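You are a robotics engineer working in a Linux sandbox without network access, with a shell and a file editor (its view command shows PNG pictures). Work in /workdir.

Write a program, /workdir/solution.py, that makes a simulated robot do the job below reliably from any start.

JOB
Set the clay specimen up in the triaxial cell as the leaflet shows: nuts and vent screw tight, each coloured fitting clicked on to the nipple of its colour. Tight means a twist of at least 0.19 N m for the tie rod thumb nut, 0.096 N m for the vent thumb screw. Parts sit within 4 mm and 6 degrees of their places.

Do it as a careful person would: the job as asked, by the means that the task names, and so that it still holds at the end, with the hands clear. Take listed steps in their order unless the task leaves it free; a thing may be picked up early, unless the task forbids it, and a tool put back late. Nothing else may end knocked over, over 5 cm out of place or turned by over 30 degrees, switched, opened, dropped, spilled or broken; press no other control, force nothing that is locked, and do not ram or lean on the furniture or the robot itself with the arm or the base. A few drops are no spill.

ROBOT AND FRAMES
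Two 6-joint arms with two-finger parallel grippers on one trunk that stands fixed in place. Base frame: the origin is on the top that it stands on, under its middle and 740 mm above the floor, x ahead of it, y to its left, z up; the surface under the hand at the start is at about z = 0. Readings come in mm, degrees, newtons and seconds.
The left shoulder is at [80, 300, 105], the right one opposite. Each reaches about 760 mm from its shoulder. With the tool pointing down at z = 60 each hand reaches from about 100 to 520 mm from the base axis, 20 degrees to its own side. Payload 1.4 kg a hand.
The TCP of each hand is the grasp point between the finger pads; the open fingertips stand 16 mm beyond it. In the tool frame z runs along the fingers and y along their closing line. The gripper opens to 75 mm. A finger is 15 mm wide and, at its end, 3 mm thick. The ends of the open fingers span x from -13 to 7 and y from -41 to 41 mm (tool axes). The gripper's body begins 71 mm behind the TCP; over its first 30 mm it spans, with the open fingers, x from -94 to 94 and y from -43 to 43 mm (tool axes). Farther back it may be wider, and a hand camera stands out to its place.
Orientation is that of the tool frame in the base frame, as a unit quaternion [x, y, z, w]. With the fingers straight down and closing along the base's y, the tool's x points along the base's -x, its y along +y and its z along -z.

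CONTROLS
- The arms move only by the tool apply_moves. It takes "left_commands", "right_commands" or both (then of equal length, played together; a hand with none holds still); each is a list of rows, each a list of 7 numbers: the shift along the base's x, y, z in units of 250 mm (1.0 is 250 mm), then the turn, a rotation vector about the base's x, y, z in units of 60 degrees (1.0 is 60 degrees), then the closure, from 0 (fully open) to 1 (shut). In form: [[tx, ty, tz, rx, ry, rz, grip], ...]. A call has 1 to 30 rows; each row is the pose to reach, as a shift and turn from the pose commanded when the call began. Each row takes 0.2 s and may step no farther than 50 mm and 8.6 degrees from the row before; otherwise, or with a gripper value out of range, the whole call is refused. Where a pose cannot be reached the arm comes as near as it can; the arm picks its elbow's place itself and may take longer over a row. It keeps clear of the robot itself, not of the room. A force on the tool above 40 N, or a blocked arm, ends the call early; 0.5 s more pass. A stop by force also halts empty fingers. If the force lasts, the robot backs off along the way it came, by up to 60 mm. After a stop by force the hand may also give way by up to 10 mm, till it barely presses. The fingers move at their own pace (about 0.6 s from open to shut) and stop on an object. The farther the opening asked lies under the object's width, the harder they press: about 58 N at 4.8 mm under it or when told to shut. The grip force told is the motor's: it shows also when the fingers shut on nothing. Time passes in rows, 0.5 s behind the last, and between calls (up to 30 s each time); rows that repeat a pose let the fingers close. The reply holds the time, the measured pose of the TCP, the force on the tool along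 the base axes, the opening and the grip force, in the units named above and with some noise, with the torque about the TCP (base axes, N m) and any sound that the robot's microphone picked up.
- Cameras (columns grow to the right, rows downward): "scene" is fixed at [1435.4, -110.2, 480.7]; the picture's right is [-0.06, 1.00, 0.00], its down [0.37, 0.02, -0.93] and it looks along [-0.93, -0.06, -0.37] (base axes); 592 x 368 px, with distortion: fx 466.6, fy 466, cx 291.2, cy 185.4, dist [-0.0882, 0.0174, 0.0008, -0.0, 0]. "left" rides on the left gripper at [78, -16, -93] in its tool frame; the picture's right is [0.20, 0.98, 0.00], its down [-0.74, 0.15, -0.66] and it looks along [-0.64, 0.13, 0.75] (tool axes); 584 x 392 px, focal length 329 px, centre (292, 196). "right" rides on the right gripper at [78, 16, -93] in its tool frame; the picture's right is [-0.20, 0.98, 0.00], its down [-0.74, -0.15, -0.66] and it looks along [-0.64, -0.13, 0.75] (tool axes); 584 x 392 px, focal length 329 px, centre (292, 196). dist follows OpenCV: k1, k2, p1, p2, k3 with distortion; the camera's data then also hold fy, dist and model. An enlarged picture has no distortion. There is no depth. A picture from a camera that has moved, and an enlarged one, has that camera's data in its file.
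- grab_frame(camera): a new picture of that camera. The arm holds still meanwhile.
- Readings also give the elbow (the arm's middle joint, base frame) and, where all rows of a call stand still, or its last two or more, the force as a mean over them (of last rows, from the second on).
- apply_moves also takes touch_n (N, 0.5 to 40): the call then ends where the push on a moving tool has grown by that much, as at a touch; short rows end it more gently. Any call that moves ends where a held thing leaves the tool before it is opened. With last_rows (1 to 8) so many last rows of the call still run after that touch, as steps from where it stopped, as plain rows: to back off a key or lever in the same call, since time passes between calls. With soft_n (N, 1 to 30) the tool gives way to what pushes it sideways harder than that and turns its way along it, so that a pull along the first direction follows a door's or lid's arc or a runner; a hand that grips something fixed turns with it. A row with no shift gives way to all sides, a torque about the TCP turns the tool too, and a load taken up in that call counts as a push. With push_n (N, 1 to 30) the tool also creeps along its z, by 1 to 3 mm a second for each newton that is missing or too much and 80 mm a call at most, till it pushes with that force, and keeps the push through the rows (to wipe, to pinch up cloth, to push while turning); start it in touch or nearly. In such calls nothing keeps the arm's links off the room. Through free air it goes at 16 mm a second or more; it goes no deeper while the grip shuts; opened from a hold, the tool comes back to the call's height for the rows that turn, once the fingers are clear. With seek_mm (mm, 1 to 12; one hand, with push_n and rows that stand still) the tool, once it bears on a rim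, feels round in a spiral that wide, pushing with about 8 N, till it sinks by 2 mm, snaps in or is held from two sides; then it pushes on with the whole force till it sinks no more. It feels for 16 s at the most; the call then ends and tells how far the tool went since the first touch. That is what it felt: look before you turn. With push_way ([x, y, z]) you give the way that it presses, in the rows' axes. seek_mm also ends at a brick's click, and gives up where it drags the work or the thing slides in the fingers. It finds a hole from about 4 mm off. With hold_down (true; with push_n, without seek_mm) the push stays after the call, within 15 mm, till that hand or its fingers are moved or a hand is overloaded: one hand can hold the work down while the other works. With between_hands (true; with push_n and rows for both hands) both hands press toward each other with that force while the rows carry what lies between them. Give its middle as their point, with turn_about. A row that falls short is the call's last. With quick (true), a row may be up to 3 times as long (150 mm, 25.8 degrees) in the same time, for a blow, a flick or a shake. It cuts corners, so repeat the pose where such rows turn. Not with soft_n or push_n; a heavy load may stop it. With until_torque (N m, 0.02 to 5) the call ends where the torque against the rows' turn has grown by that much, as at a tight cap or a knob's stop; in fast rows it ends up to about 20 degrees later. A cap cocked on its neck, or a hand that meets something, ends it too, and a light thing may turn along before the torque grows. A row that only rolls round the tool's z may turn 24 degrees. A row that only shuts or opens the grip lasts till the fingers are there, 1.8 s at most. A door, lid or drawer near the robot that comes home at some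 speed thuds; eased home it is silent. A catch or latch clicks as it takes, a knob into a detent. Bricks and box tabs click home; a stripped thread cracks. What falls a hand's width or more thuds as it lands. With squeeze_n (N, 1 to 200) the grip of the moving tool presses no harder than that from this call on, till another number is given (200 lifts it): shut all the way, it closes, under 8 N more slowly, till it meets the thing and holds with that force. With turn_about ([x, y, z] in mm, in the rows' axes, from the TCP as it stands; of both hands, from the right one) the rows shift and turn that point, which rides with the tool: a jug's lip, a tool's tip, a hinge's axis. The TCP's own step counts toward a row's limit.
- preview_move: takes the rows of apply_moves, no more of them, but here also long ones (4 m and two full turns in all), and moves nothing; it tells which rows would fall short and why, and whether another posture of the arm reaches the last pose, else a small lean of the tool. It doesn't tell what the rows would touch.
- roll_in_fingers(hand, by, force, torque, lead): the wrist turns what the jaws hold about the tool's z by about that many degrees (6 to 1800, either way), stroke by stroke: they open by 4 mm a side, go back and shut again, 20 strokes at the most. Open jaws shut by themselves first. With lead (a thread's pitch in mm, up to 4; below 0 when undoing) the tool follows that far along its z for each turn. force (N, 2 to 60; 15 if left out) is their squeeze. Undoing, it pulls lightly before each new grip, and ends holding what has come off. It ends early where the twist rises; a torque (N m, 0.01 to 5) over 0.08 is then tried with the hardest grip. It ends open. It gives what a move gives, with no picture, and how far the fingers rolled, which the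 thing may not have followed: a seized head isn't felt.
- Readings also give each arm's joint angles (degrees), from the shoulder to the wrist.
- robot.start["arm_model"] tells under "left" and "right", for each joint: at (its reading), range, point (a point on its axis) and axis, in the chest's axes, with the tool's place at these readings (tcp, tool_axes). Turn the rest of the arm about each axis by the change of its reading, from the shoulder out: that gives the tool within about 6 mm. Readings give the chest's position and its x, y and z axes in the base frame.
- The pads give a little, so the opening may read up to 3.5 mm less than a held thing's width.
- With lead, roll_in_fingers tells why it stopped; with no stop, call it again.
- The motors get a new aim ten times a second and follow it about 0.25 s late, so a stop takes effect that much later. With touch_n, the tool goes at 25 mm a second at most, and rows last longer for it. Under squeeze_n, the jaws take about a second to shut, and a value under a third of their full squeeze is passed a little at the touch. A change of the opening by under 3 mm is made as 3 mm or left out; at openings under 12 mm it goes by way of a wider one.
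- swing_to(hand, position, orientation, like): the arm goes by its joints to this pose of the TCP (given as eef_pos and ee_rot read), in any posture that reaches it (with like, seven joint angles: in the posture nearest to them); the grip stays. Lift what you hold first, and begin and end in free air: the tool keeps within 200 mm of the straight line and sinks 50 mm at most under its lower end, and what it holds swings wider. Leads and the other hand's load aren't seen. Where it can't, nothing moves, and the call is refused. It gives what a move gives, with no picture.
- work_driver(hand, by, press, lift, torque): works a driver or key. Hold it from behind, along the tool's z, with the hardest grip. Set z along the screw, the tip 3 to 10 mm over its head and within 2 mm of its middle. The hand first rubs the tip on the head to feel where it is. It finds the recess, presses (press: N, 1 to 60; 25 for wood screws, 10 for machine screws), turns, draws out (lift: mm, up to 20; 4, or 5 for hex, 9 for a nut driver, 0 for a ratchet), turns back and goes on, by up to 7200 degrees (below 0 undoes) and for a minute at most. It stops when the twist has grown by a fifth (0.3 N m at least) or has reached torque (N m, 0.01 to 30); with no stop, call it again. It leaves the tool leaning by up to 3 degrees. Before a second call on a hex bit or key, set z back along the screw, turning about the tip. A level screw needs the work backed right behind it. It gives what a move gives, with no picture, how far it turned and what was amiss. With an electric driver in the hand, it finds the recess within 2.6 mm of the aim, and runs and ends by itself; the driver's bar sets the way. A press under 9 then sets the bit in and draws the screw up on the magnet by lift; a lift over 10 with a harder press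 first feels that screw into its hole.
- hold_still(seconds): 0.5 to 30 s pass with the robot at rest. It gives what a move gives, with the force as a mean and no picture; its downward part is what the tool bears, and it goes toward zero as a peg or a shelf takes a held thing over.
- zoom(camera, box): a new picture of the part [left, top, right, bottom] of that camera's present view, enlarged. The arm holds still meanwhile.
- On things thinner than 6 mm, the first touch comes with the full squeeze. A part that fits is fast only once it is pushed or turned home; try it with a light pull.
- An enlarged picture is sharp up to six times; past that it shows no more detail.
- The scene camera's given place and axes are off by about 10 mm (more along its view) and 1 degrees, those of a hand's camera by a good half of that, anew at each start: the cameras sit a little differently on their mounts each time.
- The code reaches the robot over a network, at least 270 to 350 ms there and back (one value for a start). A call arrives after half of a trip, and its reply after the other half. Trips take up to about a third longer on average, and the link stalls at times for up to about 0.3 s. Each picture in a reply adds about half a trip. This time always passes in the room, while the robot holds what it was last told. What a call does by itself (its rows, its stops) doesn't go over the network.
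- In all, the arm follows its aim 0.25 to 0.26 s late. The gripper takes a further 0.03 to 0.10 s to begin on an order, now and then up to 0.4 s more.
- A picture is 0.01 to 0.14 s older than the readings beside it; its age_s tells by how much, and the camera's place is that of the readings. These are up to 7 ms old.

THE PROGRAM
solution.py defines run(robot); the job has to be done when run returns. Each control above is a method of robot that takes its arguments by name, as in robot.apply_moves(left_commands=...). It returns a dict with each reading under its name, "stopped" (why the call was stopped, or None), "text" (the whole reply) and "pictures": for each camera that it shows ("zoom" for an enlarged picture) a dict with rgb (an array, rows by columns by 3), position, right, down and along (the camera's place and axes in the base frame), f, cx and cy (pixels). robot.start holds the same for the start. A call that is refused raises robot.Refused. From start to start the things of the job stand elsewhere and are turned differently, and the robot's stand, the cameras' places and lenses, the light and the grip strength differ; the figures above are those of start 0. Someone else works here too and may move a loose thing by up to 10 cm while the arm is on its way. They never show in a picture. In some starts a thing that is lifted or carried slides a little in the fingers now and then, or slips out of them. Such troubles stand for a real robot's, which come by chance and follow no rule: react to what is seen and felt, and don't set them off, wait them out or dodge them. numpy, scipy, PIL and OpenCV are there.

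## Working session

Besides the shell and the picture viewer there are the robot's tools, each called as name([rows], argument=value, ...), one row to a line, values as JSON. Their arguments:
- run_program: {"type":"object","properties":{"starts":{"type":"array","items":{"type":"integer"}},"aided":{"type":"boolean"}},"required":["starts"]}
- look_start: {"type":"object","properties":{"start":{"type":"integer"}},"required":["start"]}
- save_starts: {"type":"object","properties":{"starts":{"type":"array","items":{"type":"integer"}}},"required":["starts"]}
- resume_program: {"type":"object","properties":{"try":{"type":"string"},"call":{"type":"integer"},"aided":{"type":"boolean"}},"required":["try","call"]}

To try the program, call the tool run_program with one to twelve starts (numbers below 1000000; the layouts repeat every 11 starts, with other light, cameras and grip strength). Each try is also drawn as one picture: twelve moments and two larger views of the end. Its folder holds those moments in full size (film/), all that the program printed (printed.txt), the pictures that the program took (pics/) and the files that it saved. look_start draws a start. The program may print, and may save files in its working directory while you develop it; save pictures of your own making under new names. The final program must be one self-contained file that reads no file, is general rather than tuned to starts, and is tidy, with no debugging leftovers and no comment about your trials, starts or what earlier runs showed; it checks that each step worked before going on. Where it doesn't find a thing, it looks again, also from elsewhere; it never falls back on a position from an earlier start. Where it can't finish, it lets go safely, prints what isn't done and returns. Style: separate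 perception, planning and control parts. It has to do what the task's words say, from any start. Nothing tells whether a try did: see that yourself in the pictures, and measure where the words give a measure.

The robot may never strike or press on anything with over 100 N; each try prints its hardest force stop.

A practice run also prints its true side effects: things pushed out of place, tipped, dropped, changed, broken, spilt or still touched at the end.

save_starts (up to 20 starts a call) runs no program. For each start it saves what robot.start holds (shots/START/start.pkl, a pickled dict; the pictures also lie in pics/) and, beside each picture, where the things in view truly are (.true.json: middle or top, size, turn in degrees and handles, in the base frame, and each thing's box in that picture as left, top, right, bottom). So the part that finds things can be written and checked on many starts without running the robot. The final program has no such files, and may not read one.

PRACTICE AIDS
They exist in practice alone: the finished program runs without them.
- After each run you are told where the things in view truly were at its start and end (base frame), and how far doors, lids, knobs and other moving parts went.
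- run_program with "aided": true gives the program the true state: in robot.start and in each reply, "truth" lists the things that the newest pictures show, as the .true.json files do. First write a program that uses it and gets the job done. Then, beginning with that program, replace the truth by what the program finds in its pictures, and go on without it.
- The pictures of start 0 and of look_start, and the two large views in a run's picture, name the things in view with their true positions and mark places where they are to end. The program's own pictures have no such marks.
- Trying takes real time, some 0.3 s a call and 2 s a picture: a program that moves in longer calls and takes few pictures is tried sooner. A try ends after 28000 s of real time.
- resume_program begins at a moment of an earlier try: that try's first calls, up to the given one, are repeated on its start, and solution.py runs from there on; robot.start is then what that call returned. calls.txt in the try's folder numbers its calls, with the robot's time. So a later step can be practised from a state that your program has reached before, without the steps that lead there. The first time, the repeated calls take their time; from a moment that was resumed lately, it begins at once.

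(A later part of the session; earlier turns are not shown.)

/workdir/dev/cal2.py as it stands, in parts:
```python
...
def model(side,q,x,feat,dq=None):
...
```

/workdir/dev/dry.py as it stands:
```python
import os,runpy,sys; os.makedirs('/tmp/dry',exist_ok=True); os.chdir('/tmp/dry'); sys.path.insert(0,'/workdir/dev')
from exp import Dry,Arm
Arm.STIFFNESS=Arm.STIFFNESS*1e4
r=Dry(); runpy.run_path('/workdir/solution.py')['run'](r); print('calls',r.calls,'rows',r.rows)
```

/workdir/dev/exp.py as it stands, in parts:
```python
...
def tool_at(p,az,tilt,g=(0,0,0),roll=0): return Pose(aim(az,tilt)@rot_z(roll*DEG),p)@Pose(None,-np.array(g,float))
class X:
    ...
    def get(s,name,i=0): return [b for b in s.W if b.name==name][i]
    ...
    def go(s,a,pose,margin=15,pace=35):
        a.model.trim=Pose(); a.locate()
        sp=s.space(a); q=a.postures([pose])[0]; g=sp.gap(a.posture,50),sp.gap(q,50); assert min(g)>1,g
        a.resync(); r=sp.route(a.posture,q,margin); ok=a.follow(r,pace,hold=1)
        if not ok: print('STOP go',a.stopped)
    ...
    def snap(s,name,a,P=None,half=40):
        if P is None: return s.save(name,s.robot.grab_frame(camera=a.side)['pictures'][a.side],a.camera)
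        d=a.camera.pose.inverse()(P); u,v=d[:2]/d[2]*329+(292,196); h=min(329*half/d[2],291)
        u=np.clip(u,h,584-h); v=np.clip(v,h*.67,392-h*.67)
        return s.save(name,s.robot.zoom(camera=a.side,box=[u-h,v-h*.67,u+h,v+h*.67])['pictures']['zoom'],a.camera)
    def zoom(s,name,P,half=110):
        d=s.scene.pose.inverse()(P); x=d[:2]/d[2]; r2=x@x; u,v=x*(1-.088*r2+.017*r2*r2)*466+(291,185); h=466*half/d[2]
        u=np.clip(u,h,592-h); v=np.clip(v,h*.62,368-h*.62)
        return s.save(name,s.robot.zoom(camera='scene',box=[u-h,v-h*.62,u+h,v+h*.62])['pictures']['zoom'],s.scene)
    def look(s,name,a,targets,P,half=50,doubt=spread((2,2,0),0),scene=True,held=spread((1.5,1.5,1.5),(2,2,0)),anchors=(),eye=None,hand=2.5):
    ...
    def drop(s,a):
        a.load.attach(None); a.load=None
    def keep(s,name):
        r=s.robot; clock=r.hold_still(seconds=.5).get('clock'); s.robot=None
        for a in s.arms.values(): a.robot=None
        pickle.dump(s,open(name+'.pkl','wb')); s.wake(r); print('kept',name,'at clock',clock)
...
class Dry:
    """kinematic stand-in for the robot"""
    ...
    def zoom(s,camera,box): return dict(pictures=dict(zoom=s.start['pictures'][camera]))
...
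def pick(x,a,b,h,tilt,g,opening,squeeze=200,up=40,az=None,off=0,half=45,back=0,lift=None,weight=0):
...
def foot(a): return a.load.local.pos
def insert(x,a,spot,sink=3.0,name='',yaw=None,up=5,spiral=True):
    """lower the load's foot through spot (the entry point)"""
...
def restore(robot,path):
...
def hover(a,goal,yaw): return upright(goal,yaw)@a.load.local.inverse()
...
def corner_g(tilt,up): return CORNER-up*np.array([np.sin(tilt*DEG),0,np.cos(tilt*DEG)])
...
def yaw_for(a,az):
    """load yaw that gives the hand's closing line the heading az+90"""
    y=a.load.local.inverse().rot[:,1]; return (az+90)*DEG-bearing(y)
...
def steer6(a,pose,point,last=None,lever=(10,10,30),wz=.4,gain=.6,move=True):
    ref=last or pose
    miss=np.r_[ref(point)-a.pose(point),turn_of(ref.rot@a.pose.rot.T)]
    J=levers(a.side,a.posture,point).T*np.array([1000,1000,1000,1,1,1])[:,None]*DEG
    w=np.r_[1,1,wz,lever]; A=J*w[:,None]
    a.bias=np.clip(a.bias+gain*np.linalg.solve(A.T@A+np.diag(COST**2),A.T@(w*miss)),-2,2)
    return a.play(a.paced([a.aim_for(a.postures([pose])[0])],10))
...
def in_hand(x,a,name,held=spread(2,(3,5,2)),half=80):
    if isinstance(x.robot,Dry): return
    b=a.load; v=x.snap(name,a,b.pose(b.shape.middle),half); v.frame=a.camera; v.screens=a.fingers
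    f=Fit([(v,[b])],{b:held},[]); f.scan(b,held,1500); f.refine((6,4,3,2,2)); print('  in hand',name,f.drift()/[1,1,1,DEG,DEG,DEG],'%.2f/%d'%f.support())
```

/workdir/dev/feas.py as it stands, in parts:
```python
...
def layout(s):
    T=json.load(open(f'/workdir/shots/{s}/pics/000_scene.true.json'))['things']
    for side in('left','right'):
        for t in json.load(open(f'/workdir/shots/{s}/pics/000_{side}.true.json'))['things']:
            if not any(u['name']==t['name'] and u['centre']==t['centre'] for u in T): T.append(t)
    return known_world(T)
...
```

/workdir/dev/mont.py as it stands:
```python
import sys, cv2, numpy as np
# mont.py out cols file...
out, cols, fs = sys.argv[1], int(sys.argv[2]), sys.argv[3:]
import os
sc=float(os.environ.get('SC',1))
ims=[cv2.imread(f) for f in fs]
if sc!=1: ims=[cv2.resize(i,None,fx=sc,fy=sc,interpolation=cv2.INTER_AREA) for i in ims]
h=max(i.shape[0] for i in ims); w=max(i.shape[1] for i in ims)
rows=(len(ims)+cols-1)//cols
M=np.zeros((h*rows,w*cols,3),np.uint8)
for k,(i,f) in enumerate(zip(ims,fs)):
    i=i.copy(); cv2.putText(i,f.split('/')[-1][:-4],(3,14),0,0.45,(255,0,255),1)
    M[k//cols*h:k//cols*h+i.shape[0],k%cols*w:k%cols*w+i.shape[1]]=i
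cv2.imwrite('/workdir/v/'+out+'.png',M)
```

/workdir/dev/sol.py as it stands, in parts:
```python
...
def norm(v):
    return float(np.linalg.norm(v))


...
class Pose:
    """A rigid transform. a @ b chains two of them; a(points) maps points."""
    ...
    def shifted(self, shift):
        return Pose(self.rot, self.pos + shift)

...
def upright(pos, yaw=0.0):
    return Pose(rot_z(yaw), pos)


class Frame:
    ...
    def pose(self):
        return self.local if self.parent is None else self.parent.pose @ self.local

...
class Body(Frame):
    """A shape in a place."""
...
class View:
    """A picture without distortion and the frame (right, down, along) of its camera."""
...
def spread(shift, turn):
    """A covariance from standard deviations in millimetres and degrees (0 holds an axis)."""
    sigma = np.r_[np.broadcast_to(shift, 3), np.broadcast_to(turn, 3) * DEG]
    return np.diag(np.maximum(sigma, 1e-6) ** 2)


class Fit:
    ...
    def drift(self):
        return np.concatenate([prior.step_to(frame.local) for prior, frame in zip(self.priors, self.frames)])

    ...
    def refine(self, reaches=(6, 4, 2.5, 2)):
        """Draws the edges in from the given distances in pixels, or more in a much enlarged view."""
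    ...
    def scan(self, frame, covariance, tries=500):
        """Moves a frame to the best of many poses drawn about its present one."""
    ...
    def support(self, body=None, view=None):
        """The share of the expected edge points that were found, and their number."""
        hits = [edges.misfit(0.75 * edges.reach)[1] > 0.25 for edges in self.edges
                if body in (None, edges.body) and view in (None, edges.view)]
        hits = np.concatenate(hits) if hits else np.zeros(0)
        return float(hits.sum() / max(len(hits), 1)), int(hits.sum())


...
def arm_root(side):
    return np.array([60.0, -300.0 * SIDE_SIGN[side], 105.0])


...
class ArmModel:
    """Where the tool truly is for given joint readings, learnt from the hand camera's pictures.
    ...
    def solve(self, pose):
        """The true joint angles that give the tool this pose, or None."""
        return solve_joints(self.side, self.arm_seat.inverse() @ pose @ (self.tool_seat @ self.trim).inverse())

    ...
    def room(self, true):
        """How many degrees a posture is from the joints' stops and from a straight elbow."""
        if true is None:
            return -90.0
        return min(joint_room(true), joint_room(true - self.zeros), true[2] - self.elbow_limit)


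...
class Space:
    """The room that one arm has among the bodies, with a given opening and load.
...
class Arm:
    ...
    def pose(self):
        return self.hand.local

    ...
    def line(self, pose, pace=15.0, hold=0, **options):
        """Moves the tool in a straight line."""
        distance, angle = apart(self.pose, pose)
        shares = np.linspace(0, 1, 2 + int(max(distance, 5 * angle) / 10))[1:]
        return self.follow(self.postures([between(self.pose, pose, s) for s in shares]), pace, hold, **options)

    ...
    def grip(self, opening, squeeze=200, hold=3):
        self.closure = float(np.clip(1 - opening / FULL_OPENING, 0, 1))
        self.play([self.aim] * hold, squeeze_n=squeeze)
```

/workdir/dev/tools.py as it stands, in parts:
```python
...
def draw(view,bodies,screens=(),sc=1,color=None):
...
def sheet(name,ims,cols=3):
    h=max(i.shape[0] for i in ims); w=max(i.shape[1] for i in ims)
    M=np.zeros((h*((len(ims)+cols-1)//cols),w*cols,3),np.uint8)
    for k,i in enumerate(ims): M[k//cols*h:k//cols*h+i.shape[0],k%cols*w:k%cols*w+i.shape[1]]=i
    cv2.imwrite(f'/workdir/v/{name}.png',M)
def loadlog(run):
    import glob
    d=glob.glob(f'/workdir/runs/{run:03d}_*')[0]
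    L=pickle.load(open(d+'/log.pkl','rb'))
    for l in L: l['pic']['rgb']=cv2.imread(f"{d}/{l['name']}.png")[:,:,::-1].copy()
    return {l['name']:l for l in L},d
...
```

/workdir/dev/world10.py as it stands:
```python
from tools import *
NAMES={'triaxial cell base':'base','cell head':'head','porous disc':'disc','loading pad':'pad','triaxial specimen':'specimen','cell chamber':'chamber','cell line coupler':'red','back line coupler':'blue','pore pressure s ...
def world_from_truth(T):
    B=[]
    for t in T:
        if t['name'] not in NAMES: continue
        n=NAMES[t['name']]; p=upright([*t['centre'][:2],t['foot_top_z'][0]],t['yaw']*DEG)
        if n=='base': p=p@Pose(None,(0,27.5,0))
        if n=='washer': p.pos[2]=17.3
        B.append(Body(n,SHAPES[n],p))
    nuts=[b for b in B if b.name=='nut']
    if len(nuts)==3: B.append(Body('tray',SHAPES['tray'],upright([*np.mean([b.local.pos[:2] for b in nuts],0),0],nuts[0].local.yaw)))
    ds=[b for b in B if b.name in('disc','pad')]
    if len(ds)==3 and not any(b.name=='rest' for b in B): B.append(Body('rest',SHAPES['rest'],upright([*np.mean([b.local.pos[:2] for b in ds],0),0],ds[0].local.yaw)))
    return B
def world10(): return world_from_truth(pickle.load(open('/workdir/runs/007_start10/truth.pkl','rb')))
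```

resume_program(try="042_start10", call=738)

```text
start 10: the program ran to its end; ended at 1132 s after 36 calls; force stops 0; side effects: none; picture: runs/045_start10/film.png
truly, at the start (base frame, mm): triaxial cell base middle [409.0, -94.0, 99.0], turned 145.0 degrees; porous disc middle [815.0, -264.0, 20.0], turned 128.0 degrees; porous disc middle [772.0, -209.0, 20.0], turned 128.0 degrees; triaxial specimen middle [648.0, -73.0, 38.0], turned 166.0 degrees; loading pad middle [729.0, -154.0, 24.0], turned 128.0 degrees; cell chamber middle [545.0, -268.0, 71.0], turned 119.0 degrees; cell head middle [668.0, -375.0, 18.0], turned 141.0 degrees; loading ram middle [123.0, 129.0, 53.0], turned 121.0 degrees; tie rod thumb nut middle [217.0, -26.0, 16.0], turned 121.0 degrees; tie rod thumb nut middle [186.0, 25.0, 16.0], turned 121.0 degrees; tie rod thumb nut middle [155.0, 76.0, 16.0], turned 121.0 degrees; vent thumb screw middle [183.0, 166.0, 35.0], turned 121.0 degrees; cell line coupler middle [400.0, 222.0, 17.0], turned 120.0 degrees; back line coupler middle [493.0, 89.0, 17.0], turned 119.0 degrees; pore pressure sensor middle [453.0, 174.0, 25.0], turned 161.0 degrees; leaflet middle [466.0, -519.0, 133.0], turned 124.0 degrees
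truly, at the end (base frame, mm): triaxial cell base middle [408.0, -94.0, 99.0], turned 145.0 degrees; porous disc middle [393.0, -117.0, 42.0], turned -168.0 degrees; porous disc middle [394.0, -118.0, 126.0], turned 175.0 degrees; triaxial specimen middle [391.0, -118.0, 84.0], turned 113.0 degrees; loading pad middle [393.0, -117.0, 138.0], turned 176.0 degrees; cell chamber middle [392.0, -117.0, 93.0], turned 152.0 degrees; cell head middle [392.0, -117.0, 182.0], turned 145.0 degrees; loading ram middle [123.0, 128.0, 53.0], turned 123.0 degrees; tie rod thumb nut middle [217.0, -27.0, 16.0], turned 121.0 degrees; tie rod thumb nut middle [186.0, 24.0, 16.0], turned 121.0 degrees; tie rod thumb nut middle [155.0, 76.0, 16.0], turned 121.0 degrees; vent thumb screw middle [183.0, 165.0, 35.0], turned 121.0 degrees; cell line coupler middle [494.0, -64.0, 44.0], turned 86.0 degrees; back line coupler middle [452.0, -34.0, 44.0], turned 110.0 degrees; pore pressure sensor middle [409.0, -3.0, 52.0], turned 141.0 degrees; fittings rack middle [200.0, 68.0, 19.0], turned 121.0 degrees
  in hand i0 [-1.3  -1.14  1.75 -1.69  2.1  -1.33] 0.99/287
210 [ 1.   0.2  5.1  0.7 -1.3 -0.1]
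207 [ 0.6  0.1  3.2  0.4 -0.8 -0. ]
205 [-0.5 -0.4 -1.7  0.1 -0.3 -0.1]
205 [-0.5 -0.5 -1.8  0.1 -0.2 -0.1]
205 [-0.5 -0.5 -1.8  0.1 -0.2 -0.1]
  in hand i1 [-0.09 -0.07 -0.02  0.01  0.03 -0.2 ] 0.99/286
  look hd1 hand [-1.54 -1.77  0.35  0.17 -0.21 -0.35] sd [0.05 0.03 0.05] ['1.00/78', '0.98/223', '0.90/189']
  look hd1 hand [-0.37  0.03 -0.09  0.08  0.09  0.02] sd [0.13 0.11 0.14] ['1.00/78', '0.98/223', '0.90/189']
  look hd1 head [-0.08  0.27  0.16  0.07  0.12 -0.45] sd [0.05 0.04 0.03] ['0.96/295', '0.98/335', '0.99/254']
204 [ 0.4  1.3 -0.8  0.1 -0.1  0.2]
203 [-0.1  1.  -0.4  0.2 -0.2  0.1]
202 [-0.1  0.8  0.3  0.2 -0.2  0.2]
201 [ 0.1  0.1 -0.3  0.1 -0.3  0.2]
200 [ 0.1  0.4 -0.5  0.1 -0.2  0.2]
199 [-0.1  0.1 -0.2  0.1 -0.2  0.2]
198 [-0.1 -0.7 -1.  -0.1 -0.3 -0.1]
197 [ 0.4 -0.4  0.3  0.  -0.4 -0.2]
196 [ 0.2  0.3  0.3  0.2 -0.2  0. ]
195 [ 0.1  0.2 -1.5  0.1 -0.1  0. ]
194 [-0.2 -0.  -1.2  0.1 -0.1  0. ]
193 [-0.1  0.  -0.9  0.1 -0.2  0. ]
190 [-0.5 -0.7 -3.  -0.1  0.4  0.1] [ 0.22 -1.09 -1.65 -3.22  1.43  0.17]
184 [-0.9 -0.7 -2.8 -0.2  0.6  0.1] [ 0.12 -1.65 -1.25 -4.15  1.54  0.05]
178 [-0.7 -0.4 -5.1 -0.3  0.8  0. ] [ 0.04 -1.74 -1.37 -4.04  1.49 -0.02]
172 [-0.9 -0.5 -5.1 -0.4  1.   0. ] [ 0.03 -1.9  -1.21 -4.27  1.54 -0.04]
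166 [ 0.5  0.1 -2.1 -0.   0.3 -0. ] [ 0.03 -1.63 -1.15 -3.86  1.43 -0.05]
164 [ 0.5  0.2 -0.1 -0.   0.3 -0. ] [ 0.01 -1.6  -0.82 -4.03  1.43 -0.05]
0.25 [ 0.7 -0.6  0.4 -0.2 -0.3  0.1] []
0 [ 0.7 -1.4  0.7 -0.5 -0.3  0.2] []
kept s22 at clock 1131.7
```

```bash
cd /workdir; export OMP_NUM_THREADS=1; tail -1 runs/045_start10/calls.txt; cat > dev/q8.py <<'E'
from top import *
def spans(ok,azs):
    out=[];s=None
    for az,k in zip(list(azs)+[999],list(ok)+[0]):
        if k and s is None: s=az
        if not k and s is not None: out.append(f'{s}..{p}'); s=None
        p=az
    return ','.join(out) or '-'
azs=range(-150,150,6)
for s in map(int,sys.argv[1:]):
    W=layout(s); base=[b for b in W if b.name=='base'][0]; B=base.pose
    cell=[base,Body('head',SHAPES['head'],B.shifted(UP*164)),Body('chamber',SHAPES['chamber'],B.shifted(UP*22))]+[b for b in W if b.name in('leaflet','trunk')]
    nuts=[Body('nut',SHAPES['nut'],upright(B((*r,180)))) for r in RODS]
    print('layout',s)
    for side in ('right','left'):
      M=ArmModel(side)
      for name,p,zs,others in [(f'rod{i}',B((*RODS[i],0)),(212,188),[n for j,n in enumerate(nuts) if j!=i]) for i in range(3)]+[('vent',B((*VENT_HOLE,0)),(222,205),nuts)]:
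        sp=Space(M,cell+others,33); row=[]
        for t in (25,32,39,46,53):
            ok=[]
            for az in azs:
                qs=[M.solve(tool_at(p+UP*z,az,t,CORNER)) for z in zs]
                ok.append(min(map(M.room,qs))>4 and min(sp.gap(q,10) for q in qs)>4)
            row.append(f'{t}: '+spans(ok,azs))
        print(' ',side,name,round(norm((p-arm_root(side))[:2])),' | '.join(row))
E
timeout 550 python3 dev/q8.py 10 0 4
```

```text
774 1131.7 s hold_still
layout 10
  right rod0 329 25: -18..66 | 32: -30..78 | 39: -36..84 | 46: -36..84 | 53: -36..84
  right rod1 430 25: - | 32: -18..66 | 39: -30..78 | 46: -36..84 | 53: -36..84
  right rod2 389 25: 6..72 | 32: -12..84 | 39: -18..96 | 46: -24..96 | 53: -24..102
  right vent 410 25: 18..42 | 32: -12..72 | 39: -18..84 | 46: -24..90 | 53: -30..90
  left rod0 553 25: - | 32: - | 39: - | 46: - | 53: -90..-24
  left rod1 575 25: - | 32: - | 39: - | 46: - | 53: -66..-30
  left rod2 477 25: - | 32: - | 39: -84..-18 | 46: -96..0 | 53: -102..6
  left vent 525 25: - | 32: - | 39: - | 46: -66..-24 | 53: -84..-12
layout 0
  right rod0 375 25: -18..60 | 32: -30..72 | 39: -36..78 | 46: -36..84 | 53: -42..84
  right rod1 475 25: - | 32: - | 39: -12..54 | 46: -30..72 | 53: -36..78
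  right rod2 442 25: - | 32: 0..66 | 39: -18..84 | 46: -24..90 | 53: -30..96
  right vent 460 25: - | 32: - | 39: -12..66 | 46: -24..78 | 53: -30..84
  left rod0 574 25: - | 32: - | 39: - | 46: - | 53: -72..-30
  left rod1 617 25: - | 32: - | 39: - | 46: - | 53: -
  left rod2 517 25: - | 32: - | 39: - | 46: -78..-12 | 53: -90..0
  left vent 567 25: - | 32: - | 39: - | 46: - | 53: -66..-24
layout 4
  right rod0 355 25: -18..60 | 32: -30..72 | 39: -36..78 | 46: -42..84 | 53: -42..84
  right rod1 454 25: - | 32: 0..48 | 39: -24..66 | 46: -30..78 | 53: -36..84
  right rod2 400 25: 6..66 | 32: -12..84 | 39: -18..90 | 46: -24..96 | 53: -24..96
  right vent 428 25: - | 32: -6..66 | 39: -18..78 | 46: -24..84 | 53: -30..90
  left rod0 575 25: - | 32: - | 39: - | 46: - | 53: -72..-36
  left rod1 589 25: - | 32: - | 39: - | 46: - | 53: -48..-42
  left rod2 494 25: - | 32: - | 39: -72..-24 | 46: -90..-6 | 53: -102..0
  left vent 540 25: - | 32: - | 39: - | 46: -48..-42 | 53: -78..-12
```

```bash
cd /workdir; export OMP_NUM_THREADS=1; cat >> dev/exp.py <<'E'
def onto(x,a,spot,az,anchors,name,depth=5,eye=None):
    """thread the held ring on to a rod whose top is at spot"""
    G=lambda h: hover(a,spot+UP*h,yaw_for(a,az)); L=(8,8,3)
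    x.go(a,G(14),12,30); in_hand(x,a,name+'i',spread((2,2,2),(3,6,0)),30); P=foot(a); T0=a.pose
    for h in (10,8,8): steer6(a,G(h),P,T0,L); T0=G(h)
    x.look(name,a,[],spot+UP*5,45,anchors=anchors,held=spread(.5,(1,2,0)),eye=eye); P=foot(a); T0=G(8); tr=[]
    for h in (7,6,5,4,3,2,1,0,-1,-2,-3,-4,-5,-6,-7,-8)[:depth+8]: steer6(a,G(h),P,T0,L,wz=.4 if h>1 else 0); T0=G(h); tr.append((a.pose(P)-spot).round(1))
    print(np.array(tr).T); return G
E
cat > solution.py <<'E'
import sys; sys.path.insert(0,'/workdir/dev')
from exp import *
def run(robot):
    x=restore(robot,'045_start10/s22'); a=x.R; e=x.L; base=x.get('base'); ch=x.get('chamber'); head=x.get('head'); C=base.pose.pos; anch=[base,ch,head]
    w=x.get('washer',0); spot=base.pose((*RODS[0],198))
    pick(x,a,w,1.5,45,corner_g(45,4.5),36,20,up=25,back=10,half=40,lift=35)
    G=onto(x,a,spot,25,anch,'w0',eye=e)
    a.line(G(-15),4); print(w.pose.pos); a.grip(32); x.drop(a); w.local=upright(spot-21*UP); a.line(a.pose.shifted(UP*40),10); x.zoom('z0',spot,50)
    n=x.get('nut',0); pick(x,a,n,11,45,corner_g(45,4.5),40,20,up=25,back=10,half=40,lift=35)
    G=onto(x,a,spot,75,anch+[w],'n0',eye=e); x.zoom('z1',spot,50); x.snap('e1',e,spot,40); x.keep('s23')
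E
timeout 300 python3 dev/dry.py | tail -12
```

```text
 [-0.2 -0.1 -0.1 -0.  -0.  -0.  -0.  -0.  -0.  -0.  -0.  -0.  -0. ]
 [ 6.7  5.8  4.9  4.   3.   2.   1.   0.  -1.  -2.  -3.  -4.  -5. ]]
[ 359.85 -163.97  183.22]
  best az [ 0.76 60.    6.5  24.82]
at nut pos [214.17 -31.54  29.12] err [ 0.42  0.09 -0.65] [ 0.04  0.02 -0.05] lag [ 0. -0.  0.  0. -0. -0.] F [ 1.5 -0.1  0.6] T [0.01 0.01 0.  ] w 40.0 0.0 
gripped pos [214.17 -31.54  29.12] err [ 0.42  0.09 -0.65] [ 0.04  0.02 -0.05] lag [ 0. -0.  0.  0. -0. -0.] F [ 1.5 -0.1  0.6] T [0.01 0.01 0.  ] w 0.0 0.0 
lifted pos [214.04 -31.27  66.53] err [-0.13  0.28  2.4 ] [ 0.24 -0.19  0.04] lag [ 0.  0. -0.  0.  0. -0.] F [ 1.5 -0.1  0.6] T [0.01 0.01 0.  ] w 0.0 0.0 
[[-0.  -0.   0.   0.   0.   0.   0.   0.   0.   0.   0.   0.   0. ]
 [ 0.   0.  -0.  -0.  -0.  -0.  -0.  -0.  -0.  -0.  -0.  -0.  -0. ]
 [ 6.8  5.9  5.   4.   3.   2.   1.   0.  -1.  -2.  -3.  -4.  -5. ]]
kept s23 at clock 0.0
calls 51 rows 153
```

resume_program(try="045_start10", call=774)

```text
start 10: the program ran to its end; ended at 1241 s after 72 calls; force stops 0; side effects: tx base is still touched; picture: runs/046_start10/film.png
truly, at the start (base frame, mm): triaxial cell base middle [409.0, -94.0, 99.0], turned 145.0 degrees; porous disc middle [815.0, -264.0, 20.0], turned 128.0 degrees; porous disc middle [772.0, -209.0, 20.0], turned 128.0 degrees; triaxial specimen middle [648.0, -73.0, 38.0], turned 166.0 degrees; loading pad middle [729.0, -154.0, 24.0], turned 128.0 degrees; cell chamber middle [545.0, -268.0, 71.0], turned 119.0 degrees; cell head middle [668.0, -375.0, 18.0], turned 141.0 degrees; loading ram middle [123.0, 129.0, 53.0], turned 121.0 degrees; tie rod thumb nut middle [217.0, -26.0, 16.0], turned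 121.0 degrees; tie rod thumb nut middle [186.0, 25.0, 16.0], turned 121.0 degrees; tie rod thumb nut middle [155.0, 76.0, 16.0], turned 121.0 degrees; vent thumb screw middle [183.0, 166.0, 35.0], turned 121.0 degrees; cell line coupler middle [400.0, 222.0, 17.0], turned 120.0 degrees; back line coupler middle [493.0, 89.0, 17.0], turned 119.0 degrees; pore pressure sensor middle [453.0, 174.0, 25.0], turned 161.0 degrees; leaflet middle [466.0, -519.0, 133.0], turned 124.0 degrees
truly, at the end (base frame, mm): triaxial cell base middle [408.0, -94.0, 99.0], turned 145.0 degrees; porous disc middle [393.0, -117.0, 42.0], turned -168.0 degrees; porous disc middle [394.0, -118.0, 126.0], turned 175.0 degrees; triaxial specimen middle [391.0, -118.0, 84.0], turned 113.0 degrees; loading pad middle [393.0, -117.0, 138.0], turned 176.0 degrees; cell chamber middle [392.0, -117.0, 93.0], turned 152.0 degrees; cell head middle [392.0, -116.0, 182.0], turned 145.0 degrees; tie rod washer middle [359.0, -165.0, 179.0], turned 92.0 degrees; loading ram middle [123.0, 128.0, 53.0], turned 123.0 degrees; tie rod thumb nut middle [186.0, 24.0, 16.0], turned 121.0 degrees; tie rod thumb nut middle [155.0, 76.0, 16.0], turned 121.0 degrees; vent thumb screw middle [183.0, 165.0, 35.0], turned 121.0 degrees; cell line coupler middle [494.0, -64.0, 44.0], turned 86.0 degrees; back line coupler middle [452.0, -34.0, 44.0], turned 110.0 degrees; pore pressure sensor middle [409.0, -3.0, 52.0], turned 141.0 degrees; fittings rack middle [200.0, 68.0, 19.0], turned 121.0 degrees
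 [274.88   3.5   28.09] err [-0.13  0.28 -1.48] [0.05 0.11 0.08] lag [ 0.12 -0.32 -0.09  0.28  0.4   0.  ] F [-0.9  0.4 -1.5] T [ 0.04 -0.01  0.01] w 36.3 0.1 
gripped pos [275.02   2.69  27.89] err [ 0.01 -0.52 -1.69] [-0.18  0.06 -0.04] lag [ 0.12 -0.29 -0.07  0.06  0.19  0.04] F [-0.4  -0.38 -0.3 ] T [ 0.02 -0.02 -0.03] w 19.8 16.0 
lifted pos [274.7    2.43  63.77] err [-0.32 -0.27  0.89] [ 0.14 -0.02 -0.04] lag [ 0.1  -0.15 -0.22  0.2   0.06 -0.08] F [ 0.15 -0.15 -0.72] T [0.01 0.01 0.  ] w 19.8 15.7 
  in hand w0i [ 1.91  0.99 -0.92  5.93  1.46  0.  ] 0.99/171
  look w0 hand [-0.48 -1.55  0.54 -0.06  0.06  0.06] sd [0.04 0.03 0.05] ['0.87/26', '0.86/64', '0.98/49']
  look w0 hand [-1.5  -0.94  0.13 -0.    0.02  0.21] sd [0.12 0.11 0.18] ['0.87/26', '0.86/64', '0.98/49']
  look w0 washer [ 0.07 -0.25 -0.03  0.2  -0.15 -0.  ] sd [0.12 0.12 0.03] ['0.98/136', '0.59/42', '0.75/33']
[[-0.5 -0.4 -0.5 -0.1 -0.1  0.  -0.2 -0.2  0.3  0.2  0.3  0.3 -0.2]
 [ 0.3  0.1  0.3 -0.3  0.3 -0.1  0.4  0.4 -0.2 -0.  -0.1  0.2  0.7]
 [ 6.6  5.9  5.8  3.   2.7  3.   2.6  0.2 -0.  -1.2 -1.2 -1.4 -2.9]]
[ 359.22 -163.49  181.77]
  best az [ 0.76 60.    6.5  24.63]
  look picknut12 hand [-0.18 -1.75  0.66  0.88 -0.58  0.44] sd [0.11 0.25 0.08] ['0.23/60', '0.36/77']
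  look picknut12 nut [ 4.75 -4.46  0.    0.    0.   -0.  ] sd [0.21 0.23 0.  ] ['0.23/60', '0.10/12']
at nut pos [215.16 -25.79  28.84] err [ 0.04 -0.52 -0.93] [ 0.1   0.04 -0.13] lag [ 0.03  0.39 -0.27  0.13  0.02 -0.1 ] F [0.1 0.  0.4] T [-0.01  0.03  0.03] w 39.9 0.0 
gripped pos [214.57 -25.47  27.  ] err [-0.56 -0.2  -2.77] [-0.07  0.16 -0.01] lag [-0.1   0.01 -0.33  0.37  0.01 -0.1 ] F [ 0.14 -0.11  0.11] T [ 0.    0.01 -0.01] w 0.0 38.8 
lifted pos [213.45 -26.67  60.17] err [-1.12 -1.2  -1.83] [-0.27  0.14  0.05] lag [-0.05 -0.39 -0.42  0.19 -0.02  0.01] F [ 0.11  0.01 -1.99] T [0.03 0.   0.01] w 0.0 38.5 
  in hand n0i [ 0.02  1.81 -0.03  0.28  9.82  0.01] 0.77/114
  look n0 hand [-0.06 -0.18  0.39 -0.18 -0.23  0.05] sd [0.03 0.04 0.06] ['0.82/36', '0.86/60', '0.98/45']
  look n0 hand [-0.69 -0.46  0.5  -0.02  0.06  0.14] sd [0.12 0.11 0.17] ['0.82/36', '0.86/60', '0.98/45']
  look n0 nut [-0.01  0.72 -1.49 -3.57  3.36 -0.01] sd [0.12 0.21 0.04] ['0.73/117', '0.08/6', '0.39/29']
[[ 0.5  0.5  0.7  0.4  0.   0.6  0.4  0.1  0.2  0.   0.   1.6  0.8]
 [ 0.1  0.5  0.5  0.3 -0.2 -0.1 -0.2 -0.2 -0.   0.  -0.   0.1  0.1]
 [ 6.7  6.9  5.9  4.5  3.1  2.5  2.   0.3 -1.4 -3.1 -3.7 -4.3 -4.3]]
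kept s23 at clock 1241.3
```

```bash
cd /workdir; ls runs/046_start10 | grep pick; python3 dev/mont.py a 3 runs/046_start10/pickwash11_ho.png runs/046_start10/picknut12_ho.png runs/046_start10/picknut12_so.png runs/046_start10/w0_ho.png runs/046_start10/w0_eo.png runs/046_start10/z0.png
```

```text
picknut12_h.png
picknut12_ho.png
picknut12_s.png
picknut12_so.png
pickwash11_h.png
pickwash11_ho.png
pickwash11_s.png
pickwash11_so.png
```

View /workdir/v/a.png

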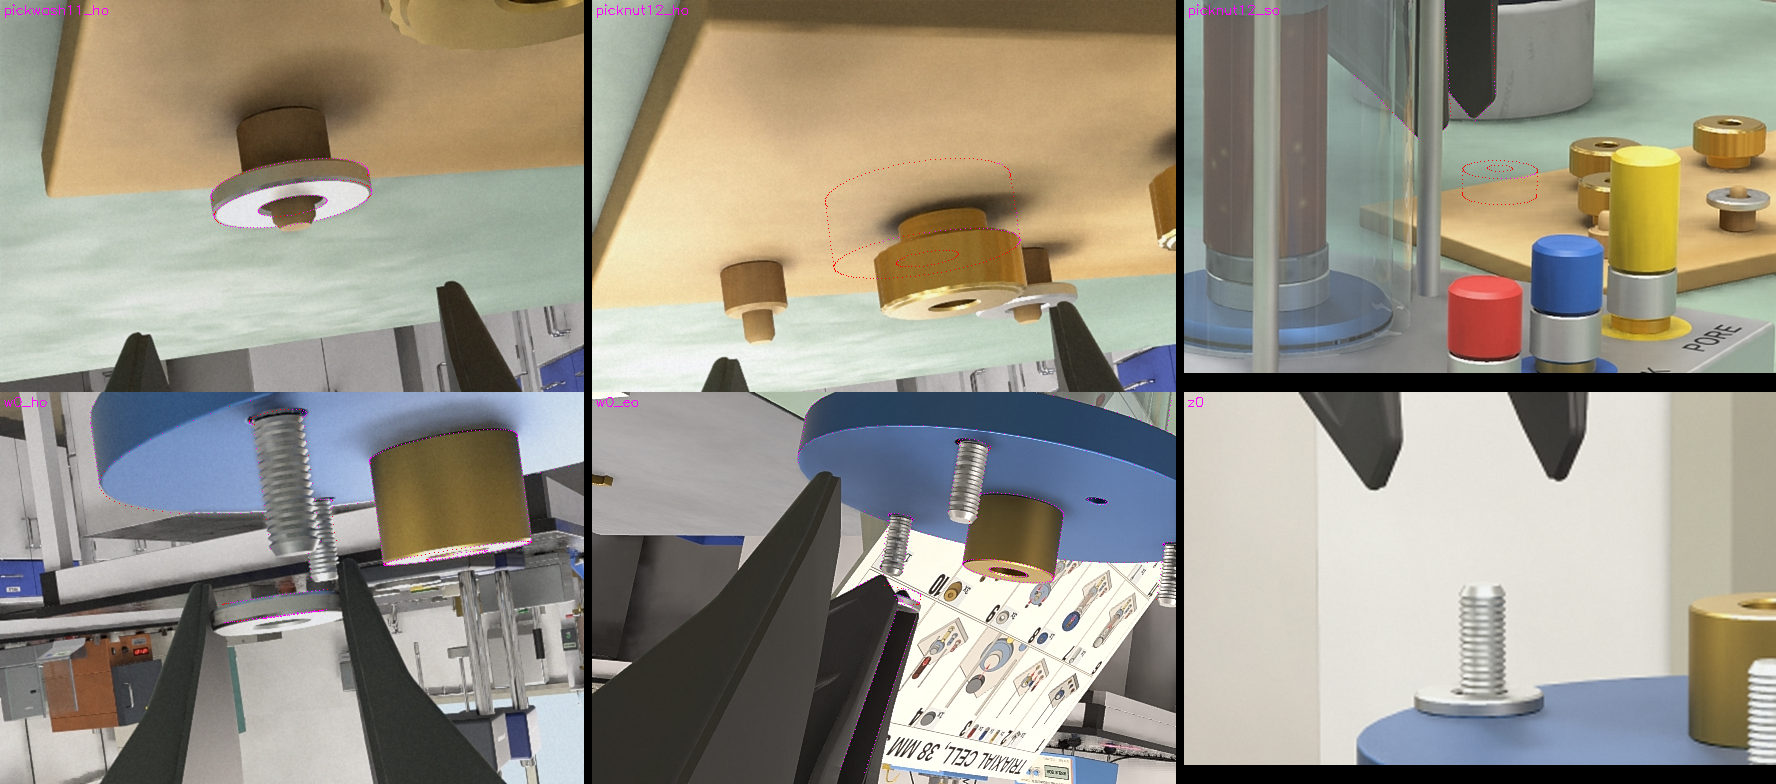

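```bash
cd /workdir; head -5 runs/046_start10/printed.txt | cut -c1-200; python3 dev/mont.py a 2 runs/046_start10/pickwash11_s.png runs/046_start10/picknut12_s.png; cat > dev/q8.py <<'E'
from top import *
x=restore(Dry(),'045_start10/s22'); a=x.R; w=x.get('washer',0)
for az in (30,45,60,75,90): print(az,why(x,a,tool_at(w.pose.pos+UP*1.5,az,45,corner_g(45,4.5)),36,limit=15))
E
python3 dev/q8.py
```

```text
  best az [ 0.75 55.    6.3  37.44]
  look pickwash11 hand [-0.58 -2.55  0.37 -0.46 -0.38  0.01] sd [0.09 0.18 0.07] ['0.97/242', '0.92/140']
  look pickwash11 washer [-2.14 -0.74  0.    0.   -0.    0.  ] sd [0.13 0.18 0.  ] ['0.97/242', '0.88/46']
at washer pos [274.88   3.5   28.09] err [-0.13  0.28 -1.48] [0.05 0.11 0.08] lag [ 0.12 -0.32 -0.09  0.28  0.4   0.  ] F [-0.9  0.4 -1.5] T [ 0.04 -0.01  0.01] w 36.3 0.1 
gripped pos [275.02   2.69  27.89] err [ 0.01 -0.52 -1.69] [-0.18  0.06 -0.04] lag [ 0.12 -0.29 -0.07  0.06  0.19  0.04] F [-0.4  -0.38 -0.3 ] T [ 0.02 -0.02 -0.03] w 19.8 16.0 
30 [('room', 41.7), ('washer', 'f+', 6.9), ('washer', 'f-', 7.4), ('tray', 'f+', 5.5), ('tray', 'f-', 6.3), ('palm z', np.float64(27.6))]
45 [('room', 38.2), ('washer', 'f+', 7.2), ('washer', 'f-', 6.9), ('tray', 'f+', 6.3), ('tray', 'f-', 6.3), ('palm z', np.float64(27.6))]
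60 [('room', 37.6), ('washer', 'f+', 7.0), ('washer', 'f-', 7.3), ('tray', 'f+', 6.3), ('tray', 'f-', 6.3), ('palm z', np.float64(27.6))]
75 [('room', 39.9), ('washer', 'f+', 7.1), ('washer', 'f-', 7.0), ('tray', 'f+', 6.3), ('tray', 'f-', 6.3), ('palm z', np.float64(27.6))]
90 [('room', 45.3), ('base', 'palm', 8.9), ('head', 'links', 8.7), ('washer', 'f+', 7.0), ('washer', 'f-', 7.2), ('tray', 'f+', 6.3), ('tray', 'f-', 5.0), ('palm z', np.float64(27.6))]
```

View /workdir/v/a.png

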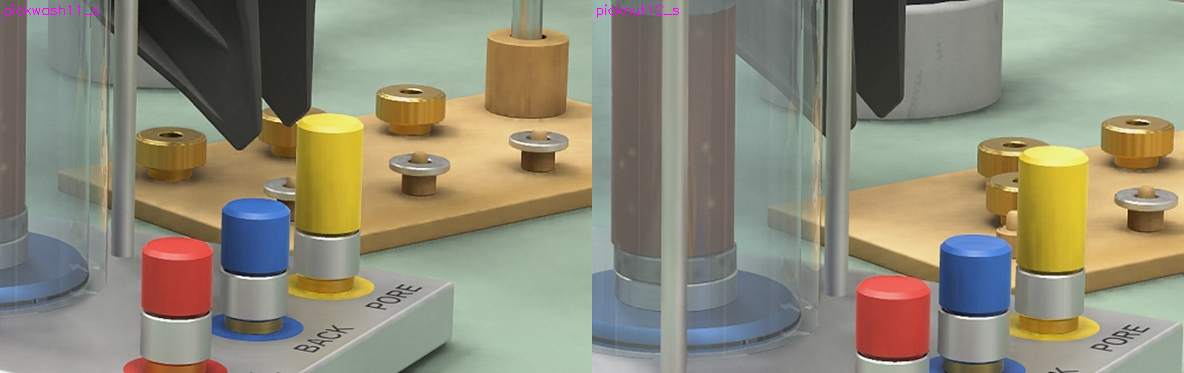

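```bash
cd /workdir; export OMP_NUM_THREADS=1; tail -1 runs/046_start10/calls.txt; cat > solution.py <<'E'
import sys; sys.path.insert(0,'/workdir/dev')
from exp import *
def run(robot):
    x=restore(robot,'046_start10/s23'); a=x.R; e=x.L; base=x.get('base'); ch=x.get('chamber'); head=x.get('head'); C=base.pose.pos; anch=[base,ch,head]
    w=x.get('washer',0); spot=base.pose((*RODS[0],198)); n0=a.load; x.drop(a); n0.local=upright((243,18,8)); a.line(a.pose.shifted(UP*40),10)
    n=x.get('nut',1); pick(x,a,n,11,45,corner_g(45,4.5),40,20,up=25,back=10,half=40,lift=35)
    G=onto(x,a,spot,75,anch+[w],'n0',eye=e); x.zoom('z1',spot,50); x.snap('e1',e,spot,40); x.keep('s24')
E
timeout 300 python3 dev/dry.py | tail -1
```

```text
846 1241.3 s hold_stillTraceback (most recent call last):
  File "/workdir/dev/dry.py", line 4, in <module>
    r=Dry(); runpy.run_path('/workdir/solution.py')['run'](r); print('calls',r.calls,'rows',r.rows)
             ~~~~~~~~~~~~~~~~~~~~~~~~~~~~~~~~~~~~~~~~~~~~~^^^
  File "/workdir/solution.py", line 5, in run
    w=x.get('washer',0); spot=base.pose((*RODS[0],198)); n0=a.load; x.drop(a); n0.local=upright((243,18,8)); a.line(a.pose.shifted(UP*40),10)
                                                                                                             ~~~~~~^^^^^^^^^^^^^^^^^^^^^^^^^^
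  File "/workdir/dev/sol.py", line 1067, in line
    return self.follow(self.postures([between(self.pose, pose, s) for s in shares]), pace, hold, **options)
                       ~~~~~~~~~~~~~^^^^^^^^^^^^^^^^^^^^^^^^^^^^^^^^^^^^^^^^^^^^^^^
  File "/workdir/dev/sol.py", line 1052, in postures
    raise Trouble(f'the {self.side} arm does not reach that far')
sol.Trouble: the right arm does not reach that far
```

```bash
cd /workdir; export OMP_NUM_THREADS=1; cat > dev/q8.py <<'E'
from top import *
x=restore(Dry(),'046_start10/s23'); a=x.R; print(a.posture,a.model.zeros)
for h in (0,20,40): q=a.model.solve(a.pose.shifted(UP*h)); print(q,a.model.room(q))
E
python3 dev/q8.py; sed -i 's/a.line(a.pose.shifted(UP\*40),10)/a.line(a.pose.shifted(UP*22),10)/; s/spot,75,/spot,65,/' solution.py;  timeout 300 python3 dev/dry.py | tail -1
```

```text
[  4.8    6.7   86.15  76.04  40.89 -57.59] [ 0.29  0.07  0.5  -6.3   2.36  0.3 ]
[  4.8    6.7   86.15  76.04  40.89 -57.59] 5.661197737127864
[  4.8    7.84  80.19  80.87  40.89 -57.6 ] 0.8326619982858432
[  4.79   9.43  73.54  85.92  40.89 -57.61] -4.220440768466915
calls 25 rows 73
```

resume_program(try="046_start10", call=846)

```text
start 10: the program ran to its end; ended at 1302 s after 41 calls; force stops 0; side effects: tx nut1 is still touched; picture: runs/047_start10/film.png
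truly, at the start (base frame, mm): triaxial cell base middle [409.0, -94.0, 99.0], turned 145.0 degrees; porous disc middle [815.0, -264.0, 20.0], turned 128.0 degrees; porous disc middle [772.0, -209.0, 20.0], turned 128.0 degrees; triaxial specimen middle [648.0, -73.0, 38.0], turned 166.0 degrees; loading pad middle [729.0, -154.0, 24.0], turned 128.0 degrees; cell chamber middle [545.0, -268.0, 71.0], turned 119.0 degrees; cell head middle [668.0, -375.0, 18.0], turned 141.0 degrees; loading ram middle [123.0, 129.0, 53.0], turned 121.0 degrees; tie rod thumb nut middle [217.0, -26.0, 16.0], turned 121.0 degrees; tie rod thumb nut middle [186.0, 25.0, 16.0], turned 121.0 degrees; tie rod thumb nut middle [155.0, 76.0, 16.0], turned 121.0 degrees; vent thumb screw middle [183.0, 166.0, 35.0], turned 121.0 degrees; cell line coupler middle [400.0, 222.0, 17.0], turned 120.0 degrees; back line coupler middle [493.0, 89.0, 17.0], turned 119.0 degrees; pore pressure sensor middle [453.0, 174.0, 25.0], turned 161.0 degrees; leaflet middle [466.0, -519.0, 133.0], turned 124.0 degrees
truly, at the end (base frame, mm): triaxial cell base middle [408.0, -94.0, 99.0], turned 145.0 degrees; porous disc middle [393.0, -117.0, 42.0], turned -168.0 degrees; porous disc middle [394.0, -118.0, 126.0], turned 175.0 degrees; triaxial specimen middle [391.0, -118.0, 84.0], turned 113.0 degrees; loading pad middle [393.0, -117.0, 138.0], turned 176.0 degrees; cell chamber middle [392.0, -117.0, 93.0], turned 152.0 degrees; cell head middle [392.0, -116.0, 182.0], turned 145.0 degrees; tie rod washer middle [359.0, -165.0, 179.0], turned 92.0 degrees; loading ram middle [123.0, 128.0, 53.0], turned 123.0 degrees; tie rod thumb nut middle [359.0, -164.0, 206.0], turned 113.0 degrees;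 tie rod thumb nut middle [155.0, 76.0, 16.0], turned 121.0 degrees; vent thumb screw middle [183.0, 165.0, 35.0], turned 121.0 degrees; cell line coupler middle [494.0, -64.0, 44.0], turned 86.0 degrees; back line coupler middle [452.0, -34.0, 44.0], turned 110.0 degrees; pore pressure sensor middle [409.0, -3.0, 52.0], turned 141.0 degrees; fittings rack middle [200.0, 68.0, 19.0], turned 121.0 degrees
  best az [ 0.76 70.    6.5  31.41]
  look picknut13 hand [-0.31 -2.12  0.4  -0.02 -0.23  1.09] sd [0.06 0.21 0.05] ['0.92/246', '0.95/164']
  look picknut13 nut [-2.19 -0.69 -0.   -0.   -0.   -0.  ] sd [0.14 0.18 0.  ] ['0.92/246', '0.91/78']
at nut pos [185.99  16.9   29.22] err [ 0.5  -0.47 -0.55] [-0.06 -1.1  -0.35] lag [-0.65 -0.48 -0.58  1.25 -1.13  0.09] F [ 0.4 -0.6 -1.1] T [ 0.   -0.02 -0.04] w 39.9 0.2 
gripped pos [185.74  16.8   29.13] err [ 0.25 -0.58 -0.64] [-0.09 -1.07 -0.33] lag [-0.69 -0.47 -0.58  1.18 -1.12  0.07] F [-0.09 -0.28 -0.21] T [ 0.06 -0.02 -0.02] w 25.8 16.1 
lifted pos [184.26  14.29  60.58] err [-1.48 -2.5  -3.55] [-0.49 -0.53 -0.06] lag [-0.57 -0.21 -1.04  0.74 -0.9   0.11] F [-0.25 -0.18 -1.5 ] T [0.04 0.02 0.08] w 25.5 16.8 
  in hand n0i [ 1.47 -0.33 -1.25  3.79  1.57  0.  ] 0.99/185
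  look n0 hand [ 0.14 -1.32 -0.62 -0.39 -0.12  0.36] sd [0.03 0.04 0.05] ['0.71/40', '0.91/64', '1.00/46']
  look n0 hand [-0.38 -0.09  0.25  0.01  0.06  0.19] sd [0.11 0.1  0.17] ['0.71/40', '0.91/64', '1.00/46']
  look n0 nut [ 0.73  1.23  0.52 -3.02 -2.69  0.  ] sd [0.09 0.1  0.03] ['0.84/142', '0.90/62', '0.96/82']
[[ 0.8  0.9  0.5  0.1  0.7  0.  -0.8 -0.2 -0.7 -0.6 -0.7 -0.6 -0.6]
 [-0.7 -0.2 -0.1 -0.2 -0.3 -0.3  0.3  0.1  0.6  0.5  0.6  0.6  0.6]
 [ 5.3  5.6  5.4  4.2  3.2  1.6  0.6 -0.1  0.1 -0.1 -0.2 -0.2 -0.2]]
kept s24 at clock 1301.7
```

```bash
cd /workdir; export OMP_NUM_THREADS=1; tail -1 runs/047_start10/calls.txt; cat > dev/q8.py <<'E'
from top import *
x=restore(Dry(),'047_start10/s24'); a=x.R; ims=[]
for run,names in ((47,('picknut13_h','n0i','n0_h')),(46,('w0i','w0_h')),(42,('hd0_h',)),(45,('i0','hd1_h'))):
    L,d=loadlog(run)
    for n in names:
        l=L[n]; a.hand.local=Pose(); op=l['hands']['right'][2]
        for f,s in zip(a.fingers,FINGERS): f.local=Pose(None,(0,s*op/2,0))
        v=View(l['pic'],a.camera); ims.append(draw(v,a.fingers,color=(0,255,0)))
        f=Fit([(v,a.fingers)],{g:spread((1,2,1),(0,0,0)) for g in a.fingers}); [f.scan(g,spread((1,2,1),0)) for g in a.fingers]; f.refine((6,4,3,2,2)); print(n,op,f.drift().reshape(2,6)[:,:3].ravel(),f.support())
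sheet('a',ims[:6],3)
E
timeout 200 python3 dev/q8.py
```

```text
887 1301.7 s hold_still
picknut13_h 39.9 [-0.13  0.15  0.44 -0.23 -0.29  0.5 ] (0.9555555555555556, 86)
n0i 25.5 [ 0.4   0.   -0.12 -0.09 -0.11  0.32] (0.908256880733945, 297)
n0_h 25.5 [ 0.35 -0.04  0.01 -0.12 -0.11  0.2 ] (0.8962655601659751, 216)
w0i 19.8 [ 0.42 -0.06 -0.06 -0.12 -0.02  0.25] (0.9570200573065902, 334)
w0_h 19.8 [ 0.95 -0.18 -0.26  0.44  0.29  0.28] (0.9577039274924471, 317)
hd0_h 29.4 [-0.11  0.    0.09  0.07  0.17  0.24] (0.9109311740890689, 225)
i0 29.4 [-0.1   0.01  0.12  0.05  0.11  0.21] (0.8655172413793103, 251)
hd1_h 29.4 [-0.01 -0.02  0.05 -0.03  0.06  0.23] (0.9020408163265307, 221)
```

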